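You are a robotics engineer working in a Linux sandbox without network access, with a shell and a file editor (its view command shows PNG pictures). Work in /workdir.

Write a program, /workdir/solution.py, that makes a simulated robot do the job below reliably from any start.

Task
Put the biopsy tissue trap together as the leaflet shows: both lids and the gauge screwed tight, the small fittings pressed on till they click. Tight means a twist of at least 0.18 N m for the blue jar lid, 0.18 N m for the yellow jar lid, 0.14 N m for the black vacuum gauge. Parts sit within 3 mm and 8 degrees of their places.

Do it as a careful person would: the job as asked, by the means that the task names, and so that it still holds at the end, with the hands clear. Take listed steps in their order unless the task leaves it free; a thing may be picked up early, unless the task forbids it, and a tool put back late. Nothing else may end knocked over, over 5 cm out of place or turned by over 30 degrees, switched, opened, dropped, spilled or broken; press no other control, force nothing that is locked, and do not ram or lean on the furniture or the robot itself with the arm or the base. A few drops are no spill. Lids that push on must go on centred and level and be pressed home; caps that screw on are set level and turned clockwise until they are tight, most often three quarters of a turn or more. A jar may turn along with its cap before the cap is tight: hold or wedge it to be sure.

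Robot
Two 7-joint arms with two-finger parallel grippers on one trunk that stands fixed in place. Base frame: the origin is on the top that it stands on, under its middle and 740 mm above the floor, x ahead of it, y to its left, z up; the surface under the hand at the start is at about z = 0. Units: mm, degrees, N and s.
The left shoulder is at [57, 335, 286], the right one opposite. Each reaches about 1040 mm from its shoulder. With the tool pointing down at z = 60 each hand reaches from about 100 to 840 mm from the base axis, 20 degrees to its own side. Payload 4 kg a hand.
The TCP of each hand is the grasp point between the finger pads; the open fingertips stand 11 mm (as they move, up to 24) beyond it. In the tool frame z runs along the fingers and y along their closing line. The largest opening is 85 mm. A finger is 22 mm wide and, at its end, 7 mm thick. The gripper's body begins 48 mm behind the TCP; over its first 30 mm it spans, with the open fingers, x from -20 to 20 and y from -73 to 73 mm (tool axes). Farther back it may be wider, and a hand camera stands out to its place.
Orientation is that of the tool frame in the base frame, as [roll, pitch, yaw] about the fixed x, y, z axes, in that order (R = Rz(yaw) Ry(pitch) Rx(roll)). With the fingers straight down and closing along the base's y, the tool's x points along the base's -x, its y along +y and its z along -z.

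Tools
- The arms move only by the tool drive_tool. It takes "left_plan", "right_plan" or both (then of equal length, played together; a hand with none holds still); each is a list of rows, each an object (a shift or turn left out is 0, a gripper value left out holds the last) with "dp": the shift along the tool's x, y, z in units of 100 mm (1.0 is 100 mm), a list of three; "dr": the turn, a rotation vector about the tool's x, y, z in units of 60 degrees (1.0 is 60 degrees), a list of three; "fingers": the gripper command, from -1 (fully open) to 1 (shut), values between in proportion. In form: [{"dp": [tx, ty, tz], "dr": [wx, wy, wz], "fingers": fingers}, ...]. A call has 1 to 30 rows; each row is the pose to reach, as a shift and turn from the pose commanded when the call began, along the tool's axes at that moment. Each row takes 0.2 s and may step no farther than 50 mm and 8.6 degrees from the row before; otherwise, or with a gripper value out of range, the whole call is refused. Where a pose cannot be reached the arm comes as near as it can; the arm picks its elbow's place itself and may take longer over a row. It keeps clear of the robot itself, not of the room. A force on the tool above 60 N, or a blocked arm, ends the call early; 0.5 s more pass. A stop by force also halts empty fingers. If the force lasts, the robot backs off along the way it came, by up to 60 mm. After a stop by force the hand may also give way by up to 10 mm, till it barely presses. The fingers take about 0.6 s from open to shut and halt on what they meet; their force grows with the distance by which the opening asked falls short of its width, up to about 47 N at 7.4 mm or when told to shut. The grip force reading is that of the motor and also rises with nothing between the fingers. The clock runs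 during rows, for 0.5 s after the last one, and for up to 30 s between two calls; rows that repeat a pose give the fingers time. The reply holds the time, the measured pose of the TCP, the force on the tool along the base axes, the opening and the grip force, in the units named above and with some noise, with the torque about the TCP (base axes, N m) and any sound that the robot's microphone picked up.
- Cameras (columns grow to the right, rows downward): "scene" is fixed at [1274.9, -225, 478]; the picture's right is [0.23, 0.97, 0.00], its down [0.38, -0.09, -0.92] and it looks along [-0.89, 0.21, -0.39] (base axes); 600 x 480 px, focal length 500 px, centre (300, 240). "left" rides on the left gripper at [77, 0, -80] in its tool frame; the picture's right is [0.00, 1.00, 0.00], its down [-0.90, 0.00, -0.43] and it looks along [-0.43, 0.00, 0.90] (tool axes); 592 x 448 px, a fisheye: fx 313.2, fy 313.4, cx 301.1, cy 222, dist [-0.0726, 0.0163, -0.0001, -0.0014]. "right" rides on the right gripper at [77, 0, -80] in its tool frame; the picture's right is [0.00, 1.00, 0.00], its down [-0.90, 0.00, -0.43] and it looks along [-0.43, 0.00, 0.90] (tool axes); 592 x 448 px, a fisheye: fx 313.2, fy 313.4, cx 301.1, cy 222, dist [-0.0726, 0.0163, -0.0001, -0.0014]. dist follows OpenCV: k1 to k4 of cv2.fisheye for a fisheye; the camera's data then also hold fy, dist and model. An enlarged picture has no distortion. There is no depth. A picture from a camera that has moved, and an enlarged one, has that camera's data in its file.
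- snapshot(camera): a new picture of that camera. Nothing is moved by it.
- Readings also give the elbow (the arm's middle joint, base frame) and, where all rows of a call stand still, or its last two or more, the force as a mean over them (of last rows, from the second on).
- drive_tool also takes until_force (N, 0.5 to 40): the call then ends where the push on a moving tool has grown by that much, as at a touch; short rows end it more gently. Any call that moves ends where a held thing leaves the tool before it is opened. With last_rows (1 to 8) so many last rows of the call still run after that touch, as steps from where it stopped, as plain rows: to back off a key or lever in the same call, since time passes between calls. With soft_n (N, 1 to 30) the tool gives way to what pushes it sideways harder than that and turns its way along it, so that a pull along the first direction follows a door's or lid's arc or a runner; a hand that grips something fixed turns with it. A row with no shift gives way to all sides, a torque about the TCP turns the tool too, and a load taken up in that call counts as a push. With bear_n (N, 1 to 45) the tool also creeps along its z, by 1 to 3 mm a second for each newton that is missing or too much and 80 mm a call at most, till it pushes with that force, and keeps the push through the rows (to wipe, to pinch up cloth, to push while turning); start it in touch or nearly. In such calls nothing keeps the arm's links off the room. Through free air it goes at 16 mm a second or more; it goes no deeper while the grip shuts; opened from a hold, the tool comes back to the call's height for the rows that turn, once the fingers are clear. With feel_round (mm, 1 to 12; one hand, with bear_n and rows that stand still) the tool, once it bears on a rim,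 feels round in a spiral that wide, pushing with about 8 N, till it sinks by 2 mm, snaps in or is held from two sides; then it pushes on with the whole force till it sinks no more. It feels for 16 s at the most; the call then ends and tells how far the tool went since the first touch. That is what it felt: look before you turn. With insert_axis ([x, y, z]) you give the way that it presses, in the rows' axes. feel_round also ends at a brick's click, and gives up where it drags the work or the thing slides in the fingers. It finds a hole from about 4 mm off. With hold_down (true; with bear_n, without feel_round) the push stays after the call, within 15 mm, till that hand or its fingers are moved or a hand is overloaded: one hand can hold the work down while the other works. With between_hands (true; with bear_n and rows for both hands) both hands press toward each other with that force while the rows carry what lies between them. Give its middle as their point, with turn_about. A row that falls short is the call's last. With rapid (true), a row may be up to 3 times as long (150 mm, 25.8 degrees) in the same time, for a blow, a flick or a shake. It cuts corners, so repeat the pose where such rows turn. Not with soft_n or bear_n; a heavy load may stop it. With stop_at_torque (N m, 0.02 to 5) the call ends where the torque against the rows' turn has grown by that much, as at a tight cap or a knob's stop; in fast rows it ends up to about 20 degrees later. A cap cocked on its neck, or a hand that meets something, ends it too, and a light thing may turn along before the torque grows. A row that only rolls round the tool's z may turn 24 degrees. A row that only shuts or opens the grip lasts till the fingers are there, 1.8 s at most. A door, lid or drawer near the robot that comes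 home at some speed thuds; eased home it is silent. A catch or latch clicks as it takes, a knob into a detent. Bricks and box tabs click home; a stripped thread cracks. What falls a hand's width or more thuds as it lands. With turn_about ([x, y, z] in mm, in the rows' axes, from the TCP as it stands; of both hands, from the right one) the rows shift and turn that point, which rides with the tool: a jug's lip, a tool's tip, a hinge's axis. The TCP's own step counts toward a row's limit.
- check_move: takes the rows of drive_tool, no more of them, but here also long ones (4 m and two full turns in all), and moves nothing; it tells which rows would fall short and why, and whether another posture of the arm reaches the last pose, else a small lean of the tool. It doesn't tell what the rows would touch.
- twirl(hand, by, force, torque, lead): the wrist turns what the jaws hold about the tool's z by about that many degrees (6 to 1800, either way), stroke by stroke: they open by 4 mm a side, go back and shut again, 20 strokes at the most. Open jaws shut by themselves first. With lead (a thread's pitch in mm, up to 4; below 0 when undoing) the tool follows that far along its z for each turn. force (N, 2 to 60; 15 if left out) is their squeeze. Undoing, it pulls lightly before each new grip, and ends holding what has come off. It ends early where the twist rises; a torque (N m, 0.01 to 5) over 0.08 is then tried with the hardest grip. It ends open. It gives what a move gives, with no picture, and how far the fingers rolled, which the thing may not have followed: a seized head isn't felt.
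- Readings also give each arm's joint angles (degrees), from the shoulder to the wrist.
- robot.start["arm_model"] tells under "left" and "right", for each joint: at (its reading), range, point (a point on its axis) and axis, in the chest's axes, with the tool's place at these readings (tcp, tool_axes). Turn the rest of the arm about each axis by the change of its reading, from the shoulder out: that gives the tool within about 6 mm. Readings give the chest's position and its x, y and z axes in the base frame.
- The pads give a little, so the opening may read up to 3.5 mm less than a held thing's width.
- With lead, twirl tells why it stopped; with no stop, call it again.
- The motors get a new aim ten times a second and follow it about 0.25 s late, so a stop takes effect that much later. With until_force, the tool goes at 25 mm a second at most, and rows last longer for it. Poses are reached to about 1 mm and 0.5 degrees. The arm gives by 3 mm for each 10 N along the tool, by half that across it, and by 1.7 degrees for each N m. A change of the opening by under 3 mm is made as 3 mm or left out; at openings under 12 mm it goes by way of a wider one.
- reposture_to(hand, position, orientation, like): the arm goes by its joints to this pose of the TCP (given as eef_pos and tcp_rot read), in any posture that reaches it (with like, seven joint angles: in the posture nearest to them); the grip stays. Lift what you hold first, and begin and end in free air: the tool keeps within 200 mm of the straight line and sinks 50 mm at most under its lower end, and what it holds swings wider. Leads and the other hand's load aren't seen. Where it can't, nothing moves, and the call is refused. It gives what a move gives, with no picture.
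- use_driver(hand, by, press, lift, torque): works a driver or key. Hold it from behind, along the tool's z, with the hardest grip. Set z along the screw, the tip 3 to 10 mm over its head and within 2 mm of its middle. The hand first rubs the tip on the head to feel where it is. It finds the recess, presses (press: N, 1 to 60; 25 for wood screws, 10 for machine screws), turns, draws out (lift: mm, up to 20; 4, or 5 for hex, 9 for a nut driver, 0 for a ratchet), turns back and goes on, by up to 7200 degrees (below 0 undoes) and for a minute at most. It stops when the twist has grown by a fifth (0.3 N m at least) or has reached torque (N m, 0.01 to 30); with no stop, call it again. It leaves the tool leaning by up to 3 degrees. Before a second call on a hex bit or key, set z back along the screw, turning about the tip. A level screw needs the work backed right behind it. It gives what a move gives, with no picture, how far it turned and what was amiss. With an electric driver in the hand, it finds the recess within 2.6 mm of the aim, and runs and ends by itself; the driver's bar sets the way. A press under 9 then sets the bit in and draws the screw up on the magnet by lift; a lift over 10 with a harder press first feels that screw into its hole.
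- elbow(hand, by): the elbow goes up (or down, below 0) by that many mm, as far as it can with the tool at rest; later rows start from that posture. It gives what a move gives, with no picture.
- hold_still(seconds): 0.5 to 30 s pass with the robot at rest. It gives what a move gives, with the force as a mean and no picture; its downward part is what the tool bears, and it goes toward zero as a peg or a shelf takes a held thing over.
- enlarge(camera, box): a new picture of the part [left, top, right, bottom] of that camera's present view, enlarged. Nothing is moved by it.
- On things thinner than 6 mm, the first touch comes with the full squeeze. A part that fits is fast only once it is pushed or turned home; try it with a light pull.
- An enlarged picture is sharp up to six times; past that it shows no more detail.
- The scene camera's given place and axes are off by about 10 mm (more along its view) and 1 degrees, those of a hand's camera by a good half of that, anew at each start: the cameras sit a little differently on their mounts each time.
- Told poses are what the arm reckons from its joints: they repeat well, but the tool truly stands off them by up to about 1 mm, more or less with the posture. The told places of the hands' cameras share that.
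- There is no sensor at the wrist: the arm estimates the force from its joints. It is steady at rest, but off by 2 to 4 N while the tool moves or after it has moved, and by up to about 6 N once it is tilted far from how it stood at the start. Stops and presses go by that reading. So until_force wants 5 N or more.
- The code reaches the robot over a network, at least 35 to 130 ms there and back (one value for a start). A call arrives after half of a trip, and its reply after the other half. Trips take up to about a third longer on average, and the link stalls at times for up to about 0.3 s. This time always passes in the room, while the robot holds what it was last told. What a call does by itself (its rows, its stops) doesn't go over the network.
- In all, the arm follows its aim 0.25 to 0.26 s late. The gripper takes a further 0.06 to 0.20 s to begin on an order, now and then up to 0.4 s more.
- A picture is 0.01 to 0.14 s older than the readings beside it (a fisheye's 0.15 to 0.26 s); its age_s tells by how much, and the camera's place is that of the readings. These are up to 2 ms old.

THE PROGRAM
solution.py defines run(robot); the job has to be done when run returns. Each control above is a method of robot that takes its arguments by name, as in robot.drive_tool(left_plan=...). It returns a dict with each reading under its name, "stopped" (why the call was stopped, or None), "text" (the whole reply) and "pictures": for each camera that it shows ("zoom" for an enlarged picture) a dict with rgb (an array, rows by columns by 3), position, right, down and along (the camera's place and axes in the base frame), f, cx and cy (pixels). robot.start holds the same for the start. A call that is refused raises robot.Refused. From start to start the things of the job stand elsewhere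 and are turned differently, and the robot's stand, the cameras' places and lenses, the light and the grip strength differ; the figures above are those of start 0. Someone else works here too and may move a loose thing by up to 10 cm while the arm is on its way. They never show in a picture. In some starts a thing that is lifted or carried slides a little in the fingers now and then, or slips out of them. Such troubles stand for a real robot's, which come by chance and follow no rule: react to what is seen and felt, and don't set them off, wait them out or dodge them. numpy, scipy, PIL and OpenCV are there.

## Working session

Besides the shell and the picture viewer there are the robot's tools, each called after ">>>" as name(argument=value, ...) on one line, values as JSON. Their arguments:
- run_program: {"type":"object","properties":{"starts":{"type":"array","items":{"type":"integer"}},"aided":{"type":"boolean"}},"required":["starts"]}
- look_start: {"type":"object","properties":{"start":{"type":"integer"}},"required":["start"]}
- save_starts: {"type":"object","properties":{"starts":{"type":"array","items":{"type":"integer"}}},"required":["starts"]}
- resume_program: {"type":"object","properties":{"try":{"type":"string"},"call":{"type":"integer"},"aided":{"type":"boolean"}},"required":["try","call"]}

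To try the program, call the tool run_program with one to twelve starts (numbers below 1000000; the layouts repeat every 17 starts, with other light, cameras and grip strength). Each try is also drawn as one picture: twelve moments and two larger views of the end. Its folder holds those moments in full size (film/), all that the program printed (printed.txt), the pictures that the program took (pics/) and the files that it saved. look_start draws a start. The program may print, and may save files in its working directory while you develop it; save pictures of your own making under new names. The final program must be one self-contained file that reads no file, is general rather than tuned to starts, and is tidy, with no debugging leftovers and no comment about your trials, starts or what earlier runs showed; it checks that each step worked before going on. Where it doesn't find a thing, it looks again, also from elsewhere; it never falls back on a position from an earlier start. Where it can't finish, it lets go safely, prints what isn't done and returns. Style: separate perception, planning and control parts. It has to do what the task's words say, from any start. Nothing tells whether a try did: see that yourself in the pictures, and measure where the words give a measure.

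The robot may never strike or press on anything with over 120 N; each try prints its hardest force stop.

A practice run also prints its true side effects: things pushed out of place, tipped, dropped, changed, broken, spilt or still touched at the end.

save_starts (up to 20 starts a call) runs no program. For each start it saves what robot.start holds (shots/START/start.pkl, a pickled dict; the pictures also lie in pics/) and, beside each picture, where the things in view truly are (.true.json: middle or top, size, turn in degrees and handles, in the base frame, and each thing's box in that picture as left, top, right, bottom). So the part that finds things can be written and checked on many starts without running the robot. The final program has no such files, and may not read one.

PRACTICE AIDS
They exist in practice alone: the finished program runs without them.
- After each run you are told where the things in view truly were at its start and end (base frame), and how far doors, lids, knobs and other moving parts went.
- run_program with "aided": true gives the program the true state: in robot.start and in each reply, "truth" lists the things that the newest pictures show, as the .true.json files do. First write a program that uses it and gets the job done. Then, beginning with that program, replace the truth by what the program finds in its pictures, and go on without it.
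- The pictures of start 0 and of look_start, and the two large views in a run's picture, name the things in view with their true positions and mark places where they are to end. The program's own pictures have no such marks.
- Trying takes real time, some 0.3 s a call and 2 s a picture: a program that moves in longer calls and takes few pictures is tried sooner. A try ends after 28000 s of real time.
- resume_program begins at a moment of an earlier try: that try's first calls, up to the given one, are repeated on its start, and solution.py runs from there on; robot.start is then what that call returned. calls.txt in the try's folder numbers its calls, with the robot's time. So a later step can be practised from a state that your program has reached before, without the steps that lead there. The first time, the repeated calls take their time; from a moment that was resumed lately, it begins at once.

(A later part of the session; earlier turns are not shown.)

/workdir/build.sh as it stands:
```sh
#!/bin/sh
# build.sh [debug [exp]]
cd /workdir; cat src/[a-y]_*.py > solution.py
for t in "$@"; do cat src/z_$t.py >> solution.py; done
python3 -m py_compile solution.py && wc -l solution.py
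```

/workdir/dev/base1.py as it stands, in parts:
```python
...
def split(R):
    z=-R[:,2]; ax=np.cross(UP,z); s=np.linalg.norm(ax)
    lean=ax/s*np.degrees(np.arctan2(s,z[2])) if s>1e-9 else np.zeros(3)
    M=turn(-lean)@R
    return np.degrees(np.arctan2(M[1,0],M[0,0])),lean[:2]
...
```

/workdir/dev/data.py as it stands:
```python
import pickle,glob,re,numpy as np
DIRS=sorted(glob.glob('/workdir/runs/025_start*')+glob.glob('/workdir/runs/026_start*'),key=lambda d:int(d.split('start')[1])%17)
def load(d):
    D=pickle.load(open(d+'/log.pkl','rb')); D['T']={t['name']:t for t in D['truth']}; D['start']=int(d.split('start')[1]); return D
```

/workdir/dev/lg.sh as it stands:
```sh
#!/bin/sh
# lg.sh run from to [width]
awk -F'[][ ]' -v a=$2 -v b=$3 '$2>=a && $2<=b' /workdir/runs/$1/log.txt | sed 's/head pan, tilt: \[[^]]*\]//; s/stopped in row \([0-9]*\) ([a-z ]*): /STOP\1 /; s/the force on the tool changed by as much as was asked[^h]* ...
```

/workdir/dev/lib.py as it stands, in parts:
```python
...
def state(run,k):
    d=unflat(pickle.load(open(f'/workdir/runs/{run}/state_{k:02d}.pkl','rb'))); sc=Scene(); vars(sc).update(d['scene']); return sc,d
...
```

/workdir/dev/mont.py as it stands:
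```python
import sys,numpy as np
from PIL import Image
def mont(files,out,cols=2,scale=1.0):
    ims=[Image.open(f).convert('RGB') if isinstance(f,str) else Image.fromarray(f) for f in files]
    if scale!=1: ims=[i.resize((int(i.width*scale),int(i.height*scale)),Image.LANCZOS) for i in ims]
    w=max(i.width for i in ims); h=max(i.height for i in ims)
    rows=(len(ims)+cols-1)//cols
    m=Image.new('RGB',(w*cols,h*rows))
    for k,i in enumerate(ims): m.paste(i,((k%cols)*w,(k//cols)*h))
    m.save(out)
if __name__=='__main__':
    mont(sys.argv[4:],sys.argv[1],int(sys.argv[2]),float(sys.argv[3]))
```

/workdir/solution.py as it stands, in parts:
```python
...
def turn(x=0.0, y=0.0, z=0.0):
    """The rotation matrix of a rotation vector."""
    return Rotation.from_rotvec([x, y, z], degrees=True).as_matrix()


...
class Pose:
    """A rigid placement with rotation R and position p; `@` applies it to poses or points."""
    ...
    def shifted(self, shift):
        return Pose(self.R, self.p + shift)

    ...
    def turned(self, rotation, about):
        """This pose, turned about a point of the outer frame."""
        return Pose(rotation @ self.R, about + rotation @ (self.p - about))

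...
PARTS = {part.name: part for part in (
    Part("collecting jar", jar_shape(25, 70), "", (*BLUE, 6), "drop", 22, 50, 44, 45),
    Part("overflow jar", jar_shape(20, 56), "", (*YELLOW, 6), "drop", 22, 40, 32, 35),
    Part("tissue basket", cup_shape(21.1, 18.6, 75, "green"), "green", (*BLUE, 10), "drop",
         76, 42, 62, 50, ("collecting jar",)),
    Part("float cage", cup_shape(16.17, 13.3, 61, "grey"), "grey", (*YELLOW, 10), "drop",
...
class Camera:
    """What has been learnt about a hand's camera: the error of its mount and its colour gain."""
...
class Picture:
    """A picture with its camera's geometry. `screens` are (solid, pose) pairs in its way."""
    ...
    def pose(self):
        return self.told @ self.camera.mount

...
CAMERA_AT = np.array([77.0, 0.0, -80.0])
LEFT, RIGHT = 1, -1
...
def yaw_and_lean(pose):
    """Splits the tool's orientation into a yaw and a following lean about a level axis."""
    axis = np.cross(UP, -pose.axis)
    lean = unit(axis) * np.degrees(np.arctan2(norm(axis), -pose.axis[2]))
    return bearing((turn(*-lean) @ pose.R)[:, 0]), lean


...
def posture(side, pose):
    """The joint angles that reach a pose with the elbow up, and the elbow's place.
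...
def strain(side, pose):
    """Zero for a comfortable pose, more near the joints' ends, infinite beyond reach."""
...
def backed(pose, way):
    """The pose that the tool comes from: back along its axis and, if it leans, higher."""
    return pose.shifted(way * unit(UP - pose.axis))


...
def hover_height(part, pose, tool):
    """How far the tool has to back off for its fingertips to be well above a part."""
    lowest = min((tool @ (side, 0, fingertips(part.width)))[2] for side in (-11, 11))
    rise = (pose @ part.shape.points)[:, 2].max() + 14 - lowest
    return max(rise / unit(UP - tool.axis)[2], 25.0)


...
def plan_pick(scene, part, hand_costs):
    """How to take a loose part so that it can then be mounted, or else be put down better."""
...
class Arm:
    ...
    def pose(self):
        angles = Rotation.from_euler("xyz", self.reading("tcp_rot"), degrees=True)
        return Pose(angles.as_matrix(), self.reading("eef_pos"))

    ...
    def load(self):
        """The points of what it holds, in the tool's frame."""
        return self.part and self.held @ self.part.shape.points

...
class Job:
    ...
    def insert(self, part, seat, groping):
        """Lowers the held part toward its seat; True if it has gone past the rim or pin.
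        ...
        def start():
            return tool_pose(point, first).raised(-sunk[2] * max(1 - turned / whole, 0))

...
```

>>> run_program(starts=[204,205,206,207,208,210,218,219,220,226])

```text
start 204: the program ran to its end; ended at 1485 s after 842 calls; force stops 0; side effects: none; picture: runs/051_start204/film.png
truly, at the start (base frame, mm): trap stand middle [411.0, 15.0, 16.0], turned 124.0 degrees; collecting jar middle [578.0, -256.0, 39.0], turned 135.0 degrees; overflow jar middle [508.0, -185.0, 32.0], turned 135.0 degrees; green tissue basket middle [641.0, -194.0, 42.0], turned 135.0 degrees; white float cage middle [610.0, -71.0, 35.0], turned 42.0 degrees; orange float middle [231.0, 81.0, 18.0], turned 135.0 degrees; grey link pipe middle [275.0, 244.0, 24.0], turned -164.0 degrees; blue jar lid middle [706.0, -129.0, 20.0], turned 135.0 degrees; yellow jar lid middle [540.0, 121.0, 16.0], turned -150.0 degrees; purple check valve middle [220.0, 293.0, 13.0], turned -176.0 degrees; white air filter middle [171.0, 131.0, 22.0], turned 45.0 degrees; silver hose barb middle [318.0, 191.0, 20.0], turned 135.0 degrees; black vacuum gauge middle [269.0, 141.0, 17.0], turned 135.0 degrees; red regulator knob middle [221.0, 170.0, 13.0], turned 42.0 degrees; brass silencer middle [135.0, 78.0, 9.0], turned 25.0 degrees; trap leaflet middle [257.0, -212.0, 133.0], turned 139.0 degrees
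truly, at the end (base frame, mm): trap stand middle [411.0, 15.0, 16.0], turned 124.0 degrees; collecting jar middle [410.0, -37.0, 41.0], turned 174.0 degrees; overflow jar middle [363.0, 33.0, 34.0], turned -94.0 degrees; green tissue basket middle [410.0, -37.0, 48.0], turned -104.0 degrees; white float cage middle [362.0, 34.0, 41.0], turned 174.0 degrees; grey link pipe middle [387.0, -2.0, 133.0], turned -56.0 degrees; blue jar lid middle [410.0, -37.0, 84.0], turned 63.0 degrees; yellow jar lid middle [363.0, 33.0, 70.0], turned 90.0 degrees; purple check valve middle [410.0, -37.0, 107.0], turned -125.0 degrees; white air filter middle [363.0, 33.0, 100.0], turned -32.0 degrees; silver hose barb middle [493.0, -24.0, 38.0], turned -81.0 degrees; black vacuum gauge middle [466.0, 16.0, 35.0], turned -150.0 degrees; red regulator knob middle [432.0, 65.0, 31.0], turned -54.0 degrees; brass silencer middle [407.0, 104.0, 36.0], turned 75.0 degrees; trap leaflet middle [257.0, -212.0, 133.0], turned 139.0 degrees; trap fittings tray middle [254.0, 198.0, 6.0], turned 135.0 degrees
Trouble: the collecting jar is not in its place.
The trap is put together.

start 205: the program ran to its end; ended at 1524 s after 879 calls; force stops 0; side effects: none; picture: runs/051_start205/film.png
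truly, at the start (base frame, mm): trap stand middle [421.0, 12.0, 16.0], turned 126.0 degrees; collecting jar middle [585.0, -231.0, 39.0], turned 132.0 degrees; overflow jar middle [518.0, -157.0, 32.0], turned 132.0 degrees; green tissue basket middle [650.0, -173.0, 42.0], turned 132.0 degrees; white float cage middle [575.0, -108.0, 35.0], turned 52.0 degrees; orange float middle [231.0, 81.0, 18.0], turned 135.0 degrees; grey link pipe middle [283.0, 259.0, 24.0], turned 8.0 degrees; blue jar lid middle [719.0, -111.0, 20.0], turned 132.0 degrees; yellow jar lid middle [455.0, 151.0, 16.0], turned -145.0 degrees; purple check valve middle [171.0, 62.0, 9.0], turned -133.0 degrees; white air filter middle [188.0, 195.0, 22.0], turned 133.0 degrees; silver hose barb middle [318.0, 191.0, 20.0], turned 135.0 degrees; black vacuum gauge middle [269.0, 141.0, 17.0], turned 135.0 degrees; red regulator knob middle [226.0, 166.0, 13.0], turned -52.0 degrees; brass silencer middle [116.0, 94.0, 9.0], turned 93.0 degrees; trap leaflet middle [245.0, -195.0, 133.0], turned 132.0 degrees
truly, at the end (base frame, mm): trap stand middle [421.0, 13.0, 16.0], turned 126.0 degrees; collecting jar middle [422.0, -39.0, 41.0], turned 51.0 degrees; overflow jar middle [372.0, 29.0, 34.0], turned -112.0 degrees; green tissue basket middle [421.0, -39.0, 48.0], turned -116.0 degrees; white float cage middle [372.0, 29.0, 41.0], turned -13.0 degrees; grey link pipe middle [397.0, -4.0, 133.0], turned -54.0 degrees; blue jar lid middle [422.0, -39.0, 84.0], turned 32.0 degrees; yellow jar lid middle [372.0, 29.0, 70.0], turned 121.0 degrees; purple check valve middle [422.0, -39.0, 107.0], turned -154.0 degrees; white air filter middle [372.0, 29.0, 100.0], turned -144.0 degrees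; silver hose barb middle [504.0, -23.0, 38.0], turned 102.0 degrees; black vacuum gauge middle [476.0, 16.0, 35.0], turned -146.0 degrees; red regulator knob middle [441.0, 64.0, 31.0], turned 24.0 degrees; brass silencer middle [413.0, 101.0, 36.0], turned 66.0 degrees; trap leaflet middle [245.0, -195.0, 133.0], turned 132.0 degrees; trap fittings tray middle [255.0, 198.0, 6.0], turned 135.0 degrees
Trouble: the air filter is not in its place.
The trap is put together.

start 206: the program ran to its end; ended at 1493 s after 824 calls; force stops 0; side effects: none; picture: runs/051_start206/film.png
truly, at the start (base frame, mm): trap stand middle [436.0, 35.0, 16.0], turned -55.0 degrees; collecting jar middle [168.0, -154.0, 39.0], turned 45.0 degrees; overflow jar middle [239.0, -83.0, 32.0], turned 45.0 degrees; green tissue basket middle [231.0, -216.0, 42.0], turned 45.0 degrees; white float cage middle [341.0, -53.0, 31.0], turned 147.0 degrees; orange float middle [505.0, 194.0, 18.0], turned 45.0 degrees; grey link pipe middle [793.0, 120.0, 20.0], turned -113.0 degrees; blue jar lid middle [296.0, -281.0, 20.0], turned 45.0 degrees; yellow jar lid middle [575.0, -73.0, 16.0], turned 123.0 degrees; purple check valve middle [617.0, 266.0, 13.0], turned -93.0 degrees; white air filter middle [560.0, 340.0, 19.0], turned 168.0 degrees; silver hose barb middle [615.0, 106.0, 20.0], turned 45.0 degrees; black vacuum gauge middle [566.0, 156.0, 17.0], turned 45.0 degrees; red regulator knob middle [519.0, 291.0, 9.0], turned -138.0 degrees; brass silencer middle [589.0, 235.0, 13.0], turned 136.0 degrees; trap leaflet middle [287.0, 241.0, 133.0], turned 45.0 degrees
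truly, at the end (base frame, mm): trap stand middle [437.0, 35.0, 16.0], turned -55.0 degrees; collecting jar middle [438.0, 85.0, 41.0], turned -24.0 degrees; overflow jar middle [484.0, 16.0, 34.0], turned -84.0 degrees; green tissue basket middle [437.0, 85.0, 48.0], turned 5.0 degrees; white float cage middle [484.0, 16.0, 41.0], turned 157.0 degrees; grey link pipe middle [462.0, 51.0, 133.0], turned 124.0 degrees; blue jar lid middle [438.0, 85.0, 84.0], turned -151.0 degrees; yellow jar lid middle [484.0, 16.0, 70.0], turned 154.0 degrees; purple check valve middle [438.0, 85.0, 107.0], turned -45.0 degrees; white air filter middle [484.0, 16.0, 100.0], turned -151.0 degrees; silver hose barb middle [354.0, 73.0, 38.0], turned 9.0 degrees; black vacuum gauge middle [382.0, 33.0, 35.0], turned -59.0 degrees; red regulator knob middle [416.0, -16.0, 31.0], turned 156.0 degrees; brass silencer middle [442.0, -54.0, 36.0], turned 164.0 degrees; trap leaflet middle [287.0, 241.0, 133.0], turned 45.0 degrees; pink patient top middle [633.0, 502.0, 43.0], its own corners (two of the hem, then the upper outer ends) [[694.0, 575.0, 4.0], [639.0, 481.0, 2.0], [599.0, 650.0, 12.0], [725.0, 509.0, 1.0]], the middle of its top edge [532.0, 447.0, 4.0], 12% lying open
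Trouble: the silencer slipped out of the fingers.
The trap is put together.

start 207: the program ran to its end; ended at 1483 s after 838 calls; force stops 0; side effects: none; picture: runs/051_start207/film.png
truly, at the start (base frame, mm): trap stand middle [488.0, 53.0, 16.0], turned -131.0 degrees; collecting jar middle [578.0, -256.0, 39.0], turned 135.0 degrees; overflow jar middle [508.0, -185.0, 32.0], turned 135.0 degrees; green tissue basket middle [641.0, -194.0, 42.0], turned 135.0 degrees; white float cage middle [571.0, -95.0, 35.0], turned 9.0 degrees; orange float middle [231.0, 81.0, 18.0], turned 135.0 degrees; grey link pipe middle [338.0, 292.0, 23.0], turned 30.0 degrees; blue jar lid middle [706.0, -129.0, 20.0], turned 135.0 degrees; yellow jar lid middle [629.0, -25.0, 20.0], turned -19.0 degrees; purple check valve middle [315.0, 363.0, 9.0], turned 41.0 degrees; white air filter middle [268.0, 303.0, 22.0], turned -83.0 degrees; silver hose barb middle [318.0, 191.0, 20.0], turned 135.0 degrees; black vacuum gauge middle [269.0, 141.0, 17.0], turned 135.0 degrees; red regulator knob middle [160.0, 73.0, 9.0], turned -20.0 degrees; brass silencer middle [225.0, 187.0, 13.0], turned 57.0 degrees; trap leaflet middle [250.0, -187.0, 133.0], turned 134.0 degrees
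truly, at the end (base frame, mm): trap stand middle [489.0, 53.0, 16.0], turned -131.0 degrees; collecting jar middle [539.0, 66.0, 41.0], turned 78.0 degrees; overflow jar middle [485.0, 2.0, 34.0], turned -152.0 degrees; green tissue basket middle [538.0, 66.0, 48.0], turned -104.0 degrees; white float cage middle [484.0, 2.0, 41.0], turned 123.0 degrees; grey link pipe middle [512.0, 33.0, 133.0], turned 50.0 degrees; blue jar lid middle [539.0, 66.0, 84.0], turned 69.0 degrees; yellow jar lid middle [485.0, 2.0, 70.0], turned 164.0 degrees; purple check valve middle [539.0, 66.0, 107.0], turned -40.0 degrees; white air filter middle [485.0, 2.0, 100.0], turned 127.0 degrees; silver hose barb middle [505.0, 142.0, 38.0], turned -176.0 degrees; black vacuum gauge middle [473.0, 106.0, 35.0], turned 115.0 degrees; red regulator knob middle [434.0, 61.0, 31.0], turned 38.0 degrees; brass silencer middle [404.0, 26.0, 36.0], turned 122.0 degrees; trap leaflet middle [250.0, -187.0, 133.0], turned 134.0 degrees; trap fittings tray middle [255.0, 198.0, 6.0], turned 135.0 degrees
The trap is put together.

start 208: the program ran to its end; ended at 1573 s after 881 calls; force stops 0; side effects: none; picture: runs/051_start208/film.png
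truly, at the start (base frame, mm): trap stand middle [468.0, 57.0, 16.0], turned 14.0 degrees; collecting jar middle [590.0, -237.0, 39.0], turned 133.0 degrees; overflow jar middle [521.0, -165.0, 32.0], turned 133.0 degrees; green tissue basket middle [654.0, -177.0, 42.0], turned 133.0 degrees; white float cage middle [585.0, -104.0, 35.0], turned 133.0 degrees; orange float middle [228.0, 87.0, 18.0], turned 134.0 degrees; grey link pipe middle [348.0, 301.0, 23.0], turned -91.0 degrees; blue jar lid middle [721.0, -114.0, 20.0], turned 133.0 degrees; yellow jar lid middle [640.0, -77.0, 20.0], turned 28.0 degrees; purple check valve middle [296.0, 321.0, 13.0], turned -85.0 degrees; white air filter middle [126.0, 80.0, 18.0], turned 120.0 degrees; silver hose barb middle [318.0, 195.0, 20.0], turned 134.0 degrees; black vacuum gauge middle [268.0, 147.0, 17.0], turned 134.0 degrees; red regulator knob middle [48.0, 154.0, 9.0], turned 36.0 degrees; brass silencer middle [244.0, 310.0, 13.0], turned 174.0 degrees; trap leaflet middle [288.0, -236.0, 133.0], turned 141.0 degrees
truly, at the end (base frame, mm): trap stand middle [468.0, 57.0, 16.0], turned 14.0 degrees; collecting jar middle [422.0, 75.0, 41.0], turned 74.0 degrees; overflow jar middle [502.0, 96.0, 34.0], turned -96.0 degrees; green tissue basket middle [422.0, 75.0, 48.0], turned -121.0 degrees; white float cage middle [502.0, 95.0, 41.0], turned 84.0 degrees; grey link pipe middle [462.0, 86.0, 133.0], turned -166.0 degrees; blue jar lid middle [422.0, 75.0, 84.0], turned 2.0 degrees; yellow jar lid middle [502.0, 96.0, 70.0], turned -29.0 degrees; purple check valve middle [422.0, 75.0, 107.0], turned -103.0 degrees; white air filter middle [502.0, 96.0, 100.0], turned 37.0 degrees; silver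 hose barb middle [404.0, -6.0, 38.0], turned 147.0 degrees; black vacuum gauge middle [450.0, 5.0, 35.0], turned 100.0 degrees; red regulator knob middle [509.0, 20.0, 31.0], turned -1.0 degrees; brass silencer middle [553.0, 31.0, 36.0], turned -73.0 degrees; trap leaflet middle [288.0, -236.0, 133.0], turned 141.0 degrees; trap fittings tray middle [255.0, 204.0, 6.0], turned 134.0 degrees
Trouble: the check valve is not in its place.
The trap is put together.

start 210: the program ran to its end; ended at 1525 s after 879 calls; force stops 0; side effects: none; picture: runs/051_start210/film.png
truly, at the start (base frame, mm): trap stand middle [476.0, 70.0, 16.0], turned 136.0 degrees; collecting jar middle [578.0, -256.0, 39.0], turned 135.0 degrees; overflow jar middle [508.0, -185.0, 32.0], turned 135.0 degrees; green tissue basket middle [641.0, -194.0, 42.0], turned 135.0 degrees; white float cage middle [533.0, -107.0, 35.0], turned 96.0 degrees; orange float middle [231.0, 81.0, 18.0], turned 135.0 degrees; grey link pipe middle [365.0, 305.0, 23.0], turned 98.0 degrees; blue jar lid middle [706.0, -129.0, 20.0], turned 135.0 degrees; yellow jar lid middle [646.0, -57.0, 20.0], turned -158.0 degrees; purple check valve middle [265.0, 267.0, 13.0], turned -23.0 degrees; white air filter middle [150.0, 189.0, 22.0], turned 149.0 degrees; silver hose barb middle [318.0, 191.0, 20.0], turned 135.0 degrees; black vacuum gauge middle [269.0, 141.0, 17.0], turned 135.0 degrees; red regulator knob middle [109.0, 106.0, 9.0], turned 109.0 degrees; brass silencer middle [247.0, 195.0, 13.0], turned 93.0 degrees; trap leaflet middle [297.0, -247.0, 133.0], turned 127.0 degrees
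truly, at the end (base frame, mm): trap stand middle [477.0, 70.0, 16.0], turned 136.0 degrees; collecting jar middle [486.0, 19.0, 41.0], turned 65.0 degrees; overflow jar middle [425.0, 77.0, 34.0], turned -150.0 degrees; green tissue basket middle [485.0, 20.0, 48.0], turned -114.0 degrees; white float cage middle [426.0, 77.0, 41.0], turned 95.0 degrees; grey link pipe middle [456.0, 48.0, 133.0], turned 136.0 degrees; blue jar lid middle [486.0, 19.0, 84.0], turned 26.0 degrees; yellow jar lid middle [425.0, 77.0, 70.0], turned -78.0 degrees; purple check valve middle [486.0, 19.0, 107.0], turned -3.0 degrees; white air filter middle [425.0, 77.0, 100.0], turned 46.0 degrees; silver hose barb middle [565.0, 49.0, 38.0], turned 113.0 degrees; black vacuum gauge middle [530.0, 82.0, 35.0], turned 153.0 degrees; red regulator knob middle [487.0, 124.0, 31.0], turned 76.0 degrees; brass silencer middle [454.0, 156.0, 36.0], turned 18.0 degrees; trap leaflet middle [297.0, -247.0, 133.0], turned 127.0 degrees; trap fittings tray middle [255.0, 198.0, 6.0], turned 135.0 degrees
The trap is put together.

start 218: the program ran to its end; ended at 1495 s after 847 calls; force stops 0; side effects: none; picture: runs/051_start218/film.png
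truly, at the start (base frame, mm): trap stand middle [427.0, 24.0, 16.0], turned 136.0 degrees; collecting jar middle [569.0, -256.0, 39.0], turned 134.0 degrees; overflow jar middle [499.0, -185.0, 32.0], turned 134.0 degrees; green tissue basket middle [632.0, -194.0, 42.0], turned 134.0 degrees; white float cage middle [514.0, -122.0, 35.0], turned 15.0 degrees; orange float middle [229.0, 78.0, 18.0], turned 134.0 degrees; grey link pipe middle [305.0, 339.0, 23.0], turned 90.0 degrees; blue jar lid middle [697.0, -130.0, 20.0], turned 134.0 degrees; yellow jar lid middle [512.0, 146.0, 16.0], turned -36.0 degrees; purple check valve middle [212.0, 173.0, 13.0], turned 46.0 degrees; white air filter middle [173.0, 224.0, 22.0], turned 65.0 degrees; silver hose barb middle [318.0, 187.0, 20.0], turned 134.0 degrees; black vacuum gauge middle [268.0, 138.0, 17.0], turned 134.0 degrees; red regulator knob middle [192.0, 137.0, 13.0], turned 115.0 degrees; brass silencer middle [289.0, 261.0, 13.0], turned 40.0 degrees; trap leaflet middle [268.0, -196.0, 133.0], turned 133.0 degrees
truly, at the end (base frame, mm): trap stand middle [427.0, 25.0, 16.0], turned 136.0 degrees; collecting jar middle [437.0, -25.0, 41.0], turned 116.0 degrees; overflow jar middle [376.0, 34.0, 34.0], turned -135.0 degrees; green tissue basket middle [436.0, -26.0, 48.0], turned 148.0 degrees; white float cage middle [376.0, 34.0, 41.0], turned 144.0 degrees; grey link pipe middle [406.0, 4.0, 133.0], turned 136.0 degrees; blue jar lid middle [437.0, -25.0, 84.0], turned -150.0 degrees; yellow jar lid middle [376.0, 34.0, 70.0], turned 133.0 degrees; purple check valve middle [437.0, -25.0, 107.0], turned 96.0 degrees; white air filter middle [376.0, 34.0, 100.0], turned 11.0 degrees;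 silver hose barb middle [515.0, 4.0, 38.0], turned -50.0 degrees; black vacuum gauge middle [481.0, 37.0, 35.0], turned -139.0 degrees; red regulator knob middle [438.0, 79.0, 31.0], turned -178.0 degrees; brass silencer middle [405.0, 111.0, 36.0], turned 29.0 degrees; trap leaflet middle [268.0, -196.0, 133.0], turned 133.0 degrees; trap fittings tray middle [254.0, 195.0, 6.0], turned 134.0 degrees
The trap is put together.

start 219: the program ran to its end; ended at 1612 s after 915 calls; force stops 0; side effects: none; picture: runs/051_start219/film.png
truly, at the start (base frame, mm): trap stand middle [454.0, 49.0, 16.0], turned 62.0 degrees; collecting jar middle [564.0, -249.0, 39.0], turned 132.0 degrees; overflow jar middle [497.0, -175.0, 32.0], turned 132.0 degrees; green tissue basket middle [630.0, -191.0, 42.0], turned 132.0 degrees; white float cage middle [538.0, -102.0, 35.0], turned 55.0 degrees; orange float middle [231.0, 81.0, 18.0], turned 135.0 degrees; grey link pipe middle [296.0, 351.0, 25.0], turned 180.0 degrees; blue jar lid middle [698.0, -129.0, 20.0], turned 132.0 degrees; yellow jar lid middle [634.0, -19.0, 20.0], turned 87.0 degrees; purple check valve middle [267.0, 222.0, 13.0], turned -13.0 degrees; white air filter middle [73.0, 132.0, 18.0], turned 138.0 degrees; silver hose barb middle [318.0, 191.0, 20.0], turned 135.0 degrees; black vacuum gauge middle [269.0, 141.0, 17.0], turned 135.0 degrees; red regulator knob middle [202.0, 169.0, 13.0], turned 54.0 degrees; brass silencer middle [366.0, 250.0, 13.0], turned -132.0 degrees; trap leaflet middle [294.0, -213.0, 133.0], turned 135.0 degrees
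truly, at the end (base frame, mm): trap stand middle [454.0, 50.0, 16.0], turned 62.0 degrees; collecting jar middle [409.0, 26.0, 41.0], turned 60.0 degrees; overflow jar middle [448.0, 101.0, 34.0], turned -131.0 degrees; green tissue basket middle [408.0, 26.0, 48.0], turned 148.0 degrees; white float cage middle [448.0, 102.0, 41.0], turned 179.0 degrees; grey link pipe middle [429.0, 64.0, 133.0], turned -118.0 degrees; blue jar lid middle [409.0, 26.0, 84.0], turned 72.0 degrees; yellow jar lid middle [448.0, 101.0, 70.0], turned -77.0 degrees; purple check valve middle [409.0, 26.0, 107.0], turned 140.0 degrees; white air filter middle [448.0, 101.0, 100.0], turned -125.0 degrees; silver hose barb middle [458.0, -41.0, 38.0], turned -163.0 degrees; black vacuum gauge middle [480.0, 1.0, 35.0], turned 153.0 degrees; red regulator knob middle [509.0, 54.0, 31.0], turned 166.0 degrees; brass silencer middle [530.0, 95.0, 36.0], turned -27.0 degrees; trap leaflet middle [294.0, -213.0, 133.0], turned 135.0 degrees; trap fittings tray middle [256.0, 203.0, 6.0], turned 135.0 degrees
The trap is put together.

start 220: the program ran to its end; ended at 1458 s after 831 calls; force stops 0; side effects: none; picture: runs/051_start220/film.png
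truly, at the start (base frame, mm): trap stand middle [479.0, 49.0, 16.0], turned 150.0 degrees; collecting jar middle [578.0, -256.0, 39.0], turned 135.0 degrees; overflow jar middle [508.0, -185.0, 32.0], turned 135.0 degrees; green tissue basket middle [641.0, -194.0, 42.0], turned 135.0 degrees; white float cage middle [575.0, -91.0, 35.0], turned -109.0 degrees; orange float middle [231.0, 81.0, 18.0], turned 135.0 degrees; grey link pipe middle [328.0, 272.0, 24.0], turned 135.0 degrees; blue jar lid middle [706.0, -129.0, 20.0], turned 135.0 degrees; yellow jar lid middle [635.0, -58.0, 20.0], turned 135.0 degrees; purple check valve middle [223.0, 159.0, 13.0], turned 119.0 degrees; white air filter middle [197.0, 233.0, 22.0], turned -117.0 degrees; silver hose barb middle [318.0, 191.0, 20.0], turned 135.0 degrees; black vacuum gauge middle [269.0, 141.0, 17.0], turned 135.0 degrees; red regulator knob middle [380.0, 289.0, 9.0], turned -38.0 degrees; brass silencer middle [130.0, 76.0, 9.0], turned -86.0 degrees; trap leaflet middle [260.0, -215.0, 133.0], turned 137.0 degrees
truly, at the end (base frame, mm): trap stand middle [479.0, 50.0, 16.0], turned 150.0 degrees; collecting jar middle [501.0, 3.0, 41.0], turned -167.0 degrees; overflow jar middle [428.0, 45.0, 34.0], turned -98.0 degrees; green tissue basket middle [501.0, 3.0, 48.0], turned -135.0 degrees; white float cage middle [427.0, 45.0, 41.0], turned -176.0 degrees; grey link pipe middle [464.0, 24.0, 133.0], turned 151.0 degrees; blue jar lid middle [501.0, 3.0, 84.0], turned -14.0 degrees; yellow jar lid middle [428.0, 45.0, 70.0], turned 171.0 degrees; purple check valve middle [501.0, 3.0, 107.0], turned -152.0 degrees; white air filter middle [428.0, 45.0, 100.0], turned 40.0 degrees; silver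 hose barb middle [570.0, 51.0, 38.0], turned 125.0 degrees; black vacuum gauge middle [528.0, 75.0, 35.0], turned -124.0 degrees; red regulator knob middle [476.0, 105.0, 31.0], turned -87.0 degrees; brass silencer middle [436.0, 128.0, 36.0], turned -9.0 degrees; trap leaflet middle [260.0, -215.0, 133.0], turned 137.0 degrees; trap fittings tray middle [254.0, 197.0, 6.0], turned 135.0 degrees
The trap is put together.

start 226: the program ran to its end; ended at 1000 s after 549 calls; force stops 0; side effects: none; picture: runs/051_start226/film.png
truly, at the start (base frame, mm): trap stand middle [490.0, 30.0, 16.0], turned 43.0 degrees; collecting jar middle [578.0, -256.0, 39.0], turned 135.0 degrees; overflow jar middle [508.0, -185.0, 32.0], turned 135.0 degrees; green tissue basket middle [641.0, -194.0, 42.0], turned 135.0 degrees; white float cage middle [570.0, -123.0, 35.0], turned 135.0 degrees; orange float middle [265.0, 95.0, 18.0], turned 133.0 degrees; grey link pipe middle [291.0, 331.0, 23.0], turned -19.0 degrees; blue jar lid middle [706.0, -129.0, 20.0], turned 135.0 degrees; yellow jar lid middle [646.0, -78.0, 20.0], turned -170.0 degrees; purple check valve middle [169.0, 182.0, 13.0], turned -88.0 degrees; white air filter middle [319.0, 245.0, 22.0], turned 146.0 degrees; silver hose barb middle [357.0, 202.0, 20.0], turned 133.0 degrees; black vacuum gauge middle [306.0, 154.0, 17.0], turned 133.0 degrees; red regulator knob middle [119.0, 136.0, 9.0], turned 58.0 degrees; brass silencer middle [212.0, 255.0, 13.0], turned -112.0 degrees; trap leaflet middle [258.0, -203.0, 133.0], turned 129.0 degrees
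truly, at the end (base frame, mm): trap stand middle [490.0, 30.0, 16.0], turned 44.0 degrees; collecting jar middle [439.0, 23.0, 41.0], turned 126.0 degrees; overflow jar middle [499.0, 82.0, 34.0], turned 108.0 degrees; green tissue basket middle [439.0, 24.0, 48.0], turned -166.0 degrees; white float cage middle [499.0, 82.0, 41.0], turned -133.0 degrees; grey link pipe middle [290.0, 331.0, 23.0], turned -19.0 degrees; blue jar lid middle [439.0, 23.0, 84.0], turned 57.0 degrees; yellow jar lid middle [499.0, 82.0, 70.0], turned 72.0 degrees; purple check valve middle [439.0, 23.0, 107.0], turned 73.0 degrees; white air filter middle [317.0, 242.0, 22.0], turned -125.0 degrees; silver hose barb middle [357.0, 202.0, 20.0], turned 133.0 degrees; black vacuum gauge middle [306.0, 154.0, 17.0], turned 133.0 degrees; red regulator knob middle [119.0, 136.0, 9.0], turned 58.0 degrees; brass silencer middle [211.0, 256.0, 13.0], turned -177.0 degrees; trap leaflet middle [258.0, -203.0, 133.0], turned 129.0 degrees; trap fittings tray middle [294.0, 211.0, 6.0], turned 133.0 degrees
Trouble: the right hand fell short of its goal.
Trouble: the right hand fell short of its goal.
Trouble: the right hand fell short of its goal.
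Trouble: the right hand fell short of its goal.
Trouble: the right hand fell short of its goal.
Trouble: the right hand fell short of its goal.
Trouble: the right hand fell short of its goal.
Not done: air filter, link pipe, vacuum gauge, hose barb, regulator knob, silencer.
```

View /workdir/runs/051_start226/film.png

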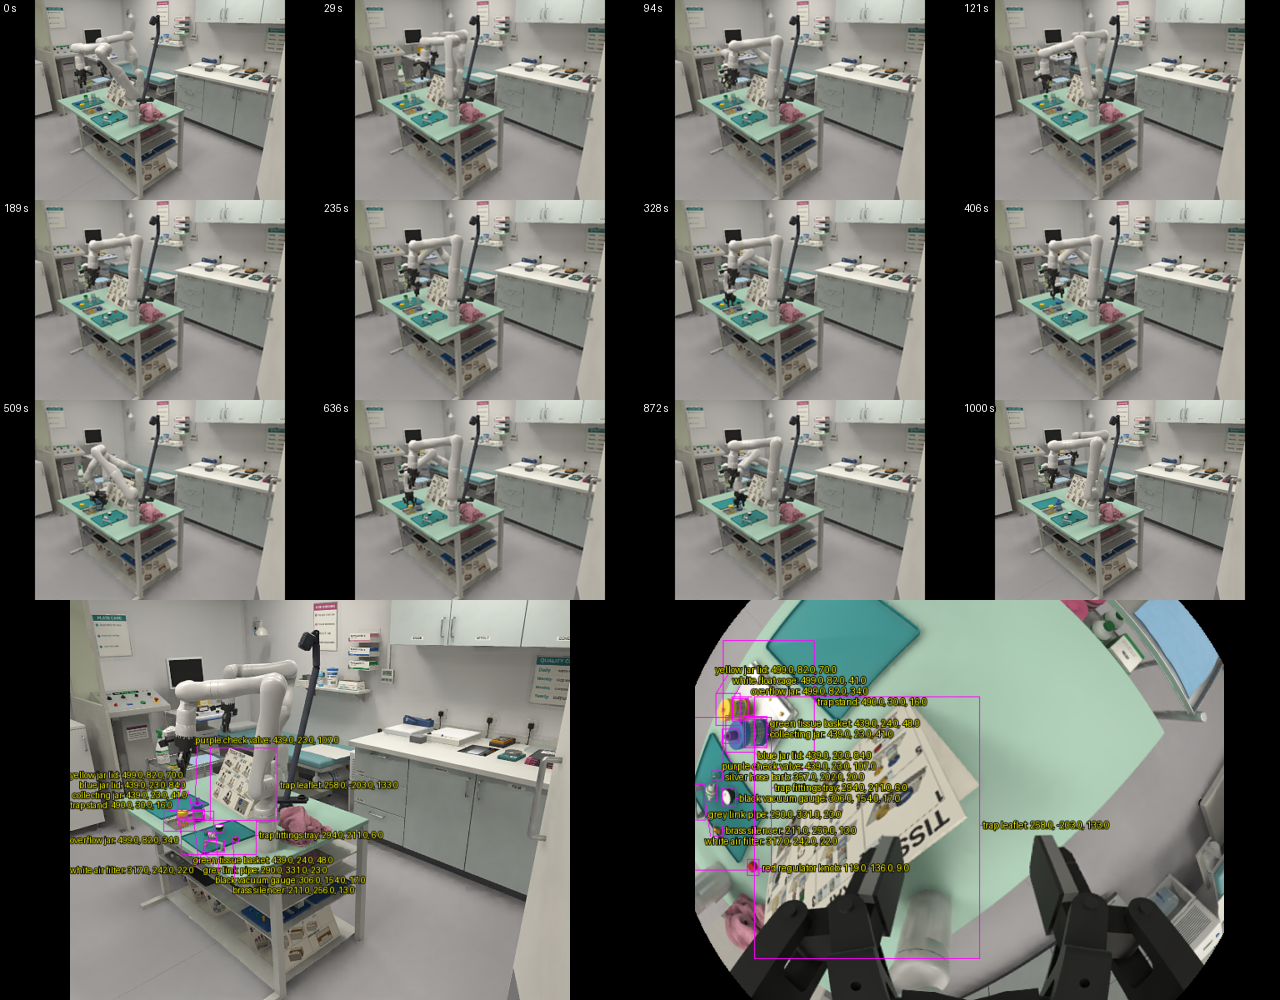

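```bash
cd /workdir; ls runs/051_start226 | head; tail -95 runs/051_start226/calls.txt | cut -c1-230; grep -n "air filter" runs/050_start107/log.txt | cut -c1-160
```

```text
calls.txt
film
film.png
pics
printed.txt
solution.py
455 810.5 s drive_tool
456 811.8 s drive_tool
457 814.2 s drive_tool
458 814.3 s enlarge
459 814.3 s snapshot
460 817.2 s drive_tool
461 818.1 s drive_tool
462 819.7 s drive_tool
463 821.1 s drive_tool
464 822.4 s drive_tool
465 823.6 s drive_tool
466 826.9 s drive_tool
467 829.8 s drive_tool
468 832.5 s drive_tool
469 834.8 s drive_tool
470 836.8 s drive_tool
471 839.3 s drive_tool
472 839.4 s enlarge
473 841.1 s snapshot
474 846.2 s drive_tool
475 847.1 s drive_tool
476 848.3 s drive_tool
477 849.0 s drive_tool
478 852.1 s drive_tool
479 854.5 s drive_tool
480 856.7 s drive_tool
481 858.9 s drive_tool
482 860.4 s drive_tool
483 863.4 s drive_tool
484 865.6 s drive_tool
485 867.6 s drive_tool
486 870.1 s drive_tool
487 871.8 s elbow
488 871.8 s enlarge
489 873.5 s snapshot
490 877.1 s drive_tool
491 878.1 s drive_tool
492 881.0 s drive_tool
493 883.5 s drive_tool
494 885.6 s drive_tool
495 887.8 s drive_tool
496 889.3 s drive_tool
497 892.4 s drive_tool
498 894.5 s drive_tool
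499 896.5 s drive_tool
500 899.1 s drive_tool
501 899.1 s enlarge
502 901.0 s snapshot
503 904.7 s drive_tool
504 905.7 s drive_tool
505 909.0 s drive_tool
506 911.5 s drive_tool
507 913.7 s drive_tool
508 915.8 s drive_tool
509 917.4 s drive_tool
510 920.5 s drive_tool
511 922.7 s drive_tool
512 924.6 s drive_tool
513 927.2 s drive_tool
514 927.2 s enlarge
515 929.1 s snapshot
516 932.7 s drive_tool
517 933.6 s drive_tool
518 936.1 s drive_tool
519 938.4 s drive_tool
520 940.6 s drive_tool
521 942.7 s drive_tool
522 944.3 s drive_tool
523 947.3 s drive_tool
524 949.4 s drive_tool
525 951.4 s drive_tool
526 953.9 s drive_tool
527 954.0 s enlarge
528 955.9 s snapshot
529 959.5 s drive_tool
530 960.4 s drive_tool
531 962.9 s drive_tool
532 965.2 s drive_tool
533 967.4 s drive_tool
534 969.5 s drive_tool
535 971.1 s drive_tool
536 974.1 s drive_tool
537 976.3 s drive_tool
538 978.2 s drive_tool
539 980.8 s drive_tool
540 980.8 s enlarge
541 982.7 s snapshot
542 986.3 s drive_tool
543 987.2 s drive_tool
544 989.7 s drive_tool
545 992.1 s drive_tool
546 994.2 s drive_tool
547 996.3 s drive_tool
548 997.9 s drive_tool
549 999.6 s drive_tool
52:[81 152] read_part air filter None [339.1 231.5  22. ] err [ 0.8 -0.1 -0. ] tilt 90.0/90
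485:[456 851] ===== air filter real 2023
493:[464 868] check_part air filter True 0.62 moved [-2.9 -2.2  0. ] err [-0.2  0.6  0. ] tilt 90.0/90
494:[465 868] take air filter right yaw 145 lean 32 op 56 then 0
496:[467 876] check_part air filter True 0.42 moved [ 0.4 -0.3  0.1] err [0.2 0.3 0.1] tilt 90.0/90
506:[476 891] held air filter 0.75 foot [-16.4  -0.   26.6] moved [ 0.4 -0.   0.1] rot [-0.1 -0.  -0. ] err [ 0.4 -0.1  1. ] tilt 0.1/0
513:[483 903] check_part air filter True 0.78 moved [-0.1  0.2  0. ] err [-0.1  0.2 -0.5] tilt 0.0/0
514:[484 903] take air filter right yaw 160 lean 0 op 56 None
516:[486 906] check_part air filter True 0.74 moved [0.2 0.2 0.1] err [ 0.1  0.4 -0.4] tilt 0.0/0
527:[497 923] held air filter 0.69 foot [ 0.6  0.2 34.9] moved [-0.1  0.2 -0.4] rot [-0.1  0.3  0. ] err [0.6 0.1 0.7] tilt 0.3/1
529:[497 923] seat air filter [-0.1  0.6 -0. ]
534:[500 929] insert air filter True foot-seat [0.7 0.9 1.5] F [-0.6 -1.4  3.5]
539:[505 934] mounted air filter 0.78 [0.6 0.6 1.9] err [ 0.7 -0.2  0. ] tilt 0.1/0
```

```bash
cd /workdir; cp solution.py /tmp/solution_051.py; cat > /tmp/t10.py <<'EOF'
import sys,os; sys.path.insert(0,'/workdir/dev')
from lib import *
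fs=sorted(glob.glob('/workdir/runs/051_start226/pics/*.json'),key=lambda f:int(os.path.basename(f).split('_')[0]))
for f in fs[-8:]:
    if 'zoom' in f or 'true' in f: continue
    d=json.load(open(f)); d['rgb']=np.zeros((448,592,3),np.uint8); told=Picture(d,Camera()).told
    tool=told@Pose(np.transpose([[0,1,0],[-.903,0,-.43],[-.43,0,.903]]),CAMERA_AT).inverse
    print(os.path.basename(f),tool.p,yaw_and_lean(tool),posture(RIGHT,tool)[0])
sc,d=state('050_start107',8); part=PARTS['air filter']
for k in range(6):
    sc.loose[part.name]=sc.loose[part.name].shifted(np.r_[np.random.randn(2)*1.5,0]).turned(turn(z=np.random.randn()*3),sc.loose[part.name].p)
    g=plan_pick(sc,part,{RIGHT:0,LEFT:1}); rise=hover_height(part,sc.loose[part.name],g.pose); h=backed(g.pose,rise)
    print(g.side,g.pose.p,yaw_and_lean(g.pose),posture(g.side,g.pose)[0],'hover',rise,posture(g.side,h)[0],strain(g.side,h))
EOF
python3 /tmp/t10.py; dev/lg.sh 050_start107 460 470 200
cat > src/z_exp.py <<'EOF'
def run(robot):
    print(robot.start["text"])
    print(robot.hold_still(seconds=0.5)["text"])
EOF
./build.sh exp
```

```text
548_right.json [363.73 208.93 131.58] (np.float64(145.50746537053297), array([-0.11,  0.17,  0.  ])) [60.55 50.7   0.   60.02 -0.1  69.46 85.  ]
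562_right.json [363.95 208.83 131.22] (np.float64(145.41855797240754), array([-0.18, -0.17,  0.  ])) [60.69 50.64  0.   60.22  0.26 69.21 84.63]
575_right.json [363.55 208.66 131.53] (np.float64(145.76052470679133), array([ 0.14, -0.13,  0.  ])) [60.62 50.37  0.   60.73  0.05 68.71 85.12]
589_right.json [364.01 208.54 132.22] (np.float64(145.21075193684374), array([ 0.13, -0.12,  0.  ])) [60.58 50.36  0.   60.62  0.04 68.85 84.62]
-1 [313.72 244.93  35.43] (np.float64(148.64795100243276), array([-16.65, -27.33,   0.  ])) [80.23 68.2   0.   49.11 30.31 77.54 57.8 ] hover 45.48567148520068 [81.22 65.63  0.   46.39 29.57 82.57 59.69] 3.9243103443788367
-1 [321.18 241.89  37.85] (np.float64(150.13159729969271), array([ 0., -0.,  0.])) [65.45 58.29  0.   62.24 -0.   59.47 84.68] hover 38.958067529181 [65.45 55.42  0.   60.68 -0.   63.89 84.68] 1.5457564046389385
-1 [315.31 243.95  35.43] (np.float64(148.78714386733566), array([-16.58, -27.37,   0.  ])) [80.1  68.03  0.   49.52 30.42 77.21 57.89] hover 45.48567148520068 [81.09 65.43  0.   46.84 29.66 82.22 59.78] 3.8669426657471524
-1 [317.38 245.51  35.43] (np.float64(148.39039569681404), array([-16.77, -27.25,   0.  ])) [79.91 68.5   0.   48.38 30.28 77.88 58.07] hover 45.48567148520068 [80.9  65.96  0.   45.62 29.56 82.92 59.96] 3.9419795719846045
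-1 [319.94 248.07  35.43] (np.float64(146.4348723924288), array([-17.69, -26.66,   0.  ])) [79.56 69.87  0.   45.1  29.64 80.25 57.77] hover 45.48567148520068 [80.52 67.52  0.   42.01 29.03 85.43 59.67] 4.279910310888074
-1 [320.82 246.96  35.43] (np.float64(145.32918497236417), array([-18.2 , -26.32,   0.  ])) [79.36 70.22  0.   44.28 29.34 81.07 57.28] hover 45.48567148520068 [80.31 67.94  0.   41.05 28.77 86.32 59.19] 4.375457616195438
[460 861]     r 10  [ 446.4 -289.6  323.4] F [-0.9 -0.2  0.6] Mz -0.06 op 57.7 J [ 2 98  1 69 31] E 703
[461 864]     r 8  [ 486.7 -130.8  273.9] F [-0.9 -0.5 -0.4] Mz -0.09 op 57.7 J [-9 87  6 68 45] E 679
[462 866]     r 7  [465.4  28.4 200.7] F [ 0.3 -1.3  0. ] Mz -0.12 op 57.7 J [-17  78  13  66  56] E 626
[463 868]     r 10  [366.5 212.7 131.6] F [-1.8 -0.5  1.2] Mz 0.0 op 57.7 J [-25  58  21  72  73] E 536
[464 868] check_part air filter True 0.62 moved [-2.9 -2.2  0. ] err [-0.2  0.6  0. ] tilt 90.0/90
[465 868] take air filter right yaw 145 lean 32 op 56 then 0
[466 876]     r 17  [302.6 252.5  78.9] F [-2.1 -0.5 -1.4] Mz 0.09 op 57.7 J [-11  42  38  88  55] E 445
[467 876] check_part air filter True 0.42 moved [ 0.4 -0.3  0.1] err [0.2 0.3 0.1] tilt 90.0/90
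[468 877]     r 2  [302.5 252.7  79.5] F [-2.  -0.4 -1.6] Mz 0.1 op 57.7 J [-11  42  38  88  55] E 445
[469 879]     r 10 {'until_force': 10} [313.9 245.2  35.3] F [-2.   0.  -0.5] Mz 0.23 op 57.7 J [-10  45  38  83  53] E 428
[470 880]     r 2  [313.6 245.4  35.7] F [-1.9 -0.4 -0.5] Mz 0.28 op 57.7 J [-10  45  38  83  53] E 430
[470 880] centre 1 [0.44, 0.32, 0.16] rot [-0.   0.1  0. ]
2443 solution.py
```

>>> resume_program(try="051_start226", call=491)

```text
start 226: the program ran to its end; ended at 879 s after 1 calls; force stops 0; side effects: none; picture: runs/052_start226/film.png
truly, at the start (base frame, mm): trap stand middle [490.0, 30.0, 16.0], turned 43.0 degrees; collecting jar middle [578.0, -256.0, 39.0], turned 135.0 degrees; overflow jar middle [508.0, -185.0, 32.0], turned 135.0 degrees; green tissue basket middle [641.0, -194.0, 42.0], turned 135.0 degrees; white float cage middle [570.0, -123.0, 35.0], turned 135.0 degrees; orange float middle [265.0, 95.0, 18.0], turned 133.0 degrees; grey link pipe middle [291.0, 331.0, 23.0], turned -19.0 degrees; blue jar lid middle [706.0, -129.0, 20.0], turned 135.0 degrees; yellow jar lid middle [646.0, -78.0, 20.0], turned -170.0 degrees; purple check valve middle [169.0, 182.0, 13.0], turned -88.0 degrees; white air filter middle [319.0, 245.0, 22.0], turned 146.0 degrees; silver hose barb middle [357.0, 202.0, 20.0], turned 133.0 degrees; black vacuum gauge middle [306.0, 154.0, 17.0], turned 133.0 degrees; red regulator knob middle [119.0, 136.0, 9.0], turned 58.0 degrees; brass silencer middle [212.0, 255.0, 13.0], turned -112.0 degrees; trap leaflet middle [258.0, -203.0, 133.0], turned 129.0 degrees
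truly, at the end (base frame, mm): trap stand middle [490.0, 30.0, 16.0], turned 44.0 degrees; collecting jar middle [439.0, 23.0, 41.0], turned 126.0 degrees; overflow jar middle [499.0, 82.0, 34.0], turned 108.0 degrees; green tissue basket middle [439.0, 24.0, 48.0], turned -166.0 degrees; white float cage middle [499.0, 82.0, 41.0], turned -133.0 degrees; orange float middle [500.0, 83.0, 28.0], turned 154.0 degrees; grey link pipe middle [290.0, 331.0, 23.0], turned -19.0 degrees; blue jar lid middle [439.0, 23.0, 84.0], turned 57.0 degrees; yellow jar lid middle [499.0, 82.0, 70.0], turned 72.0 degrees; purple check valve middle [439.0, 23.0, 107.0], turned 73.0 degrees; white air filter middle [317.0, 242.0, 22.0], turned -125.0 degrees; silver hose barb middle [357.0, 202.0, 20.0], turned 133.0 degrees; black vacuum gauge middle [306.0, 154.0, 17.0], turned 133.0 degrees; red regulator knob middle [119.0, 136.0, 9.0], turned 58.0 degrees; brass silencer middle [211.0, 256.0, 13.0], turned -177.0 degrees; trap fittings tray middle [294.0, 211.0, 6.0], turned 133.0 degrees
clock: 878.1
left_eef_pos: [357.9, 399.5, 378.2]
left_tcp_rot: [-179.9, -10.1, 0.0]
left_ft_force: [2.0, 0.2, -0.2]
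left_moment: [0.01, 0.04, -0.29]
left_opening: 0.0
left_finger_force: 27.0
left_joint angles: [45.4, -15.4, 45.8, 102.9, 11.2, 78.0, -1.1]
left_elbow: [-10.0, 411.9, 692.9]
right_eef_pos: [297.9, 253.6, 130.7]
right_tcp_rot: [-180.0, 32.2, 145.5]
right_ft_force: [-1.2, -0.1, 0.5]
right_moment: [-0.26, 0.04, -0.02]
right_opening: 55.7
right_finger_force: 0.1
right_joint angles: [80.0, 64.5, -4.5, 39.3, 32.5, 92.2, 59.6]
right_elbow: [131.0, 43.0, 467.1]
right hand out of reach, approached as far as the arm can: row 2 (row 2: the arm would meet the other arm; short by 21.0 mm and 0.0 degrees)
right joints allow a turn about the tool's z of: [110.0, -120.0]
chest position: [0.0, 0.1, 285.8]
chest axes: [[1.0, 0.0, 0.0], [0.0, 1.0, 0.0], [0.0, 0.0, 1.0]]
clock: 879.1
left_eef_pos: [357.9, 399.5, 378.2]
left_tcp_rot: [180.0, -10.1, 0.0]
left_ft_force: [2.0, 0.2, -0.2]
left_mean force: [2.0, 0.11, -0.21]
left_moment: [0.02, 0.07, -0.27]
left_opening: 0.0
left_finger_force: 27.2
left_joint angles: [45.4, -15.4, 45.8, 102.9, 11.2, 78.0, -1.1]
left_elbow: [-10.0, 411.9, 692.9]
right_eef_pos: [297.9, 253.7, 131.0]
right_tcp_rot: [-180.0, 32.2, 145.5]
right_ft_force: [-1.3, -0.2, 0.6]
right_mean force: [-1.25, -0.13, 0.43]
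right_moment: [-0.25, 0.02, -0.01]
right_opening: 55.7
right_finger_force: 0.1
right_joint angles: [80.0, 64.5, -4.5, 39.3, 32.5, 92.2, 59.6]
right_elbow: [131.0, 43.0, 467.1]
chest position: [0.0, 0.1, 285.8]
chest axes: [[1.0, 0.0, 0.0], [0.0, 1.0, 0.0], [0.0, 0.0, 1.0]]
```

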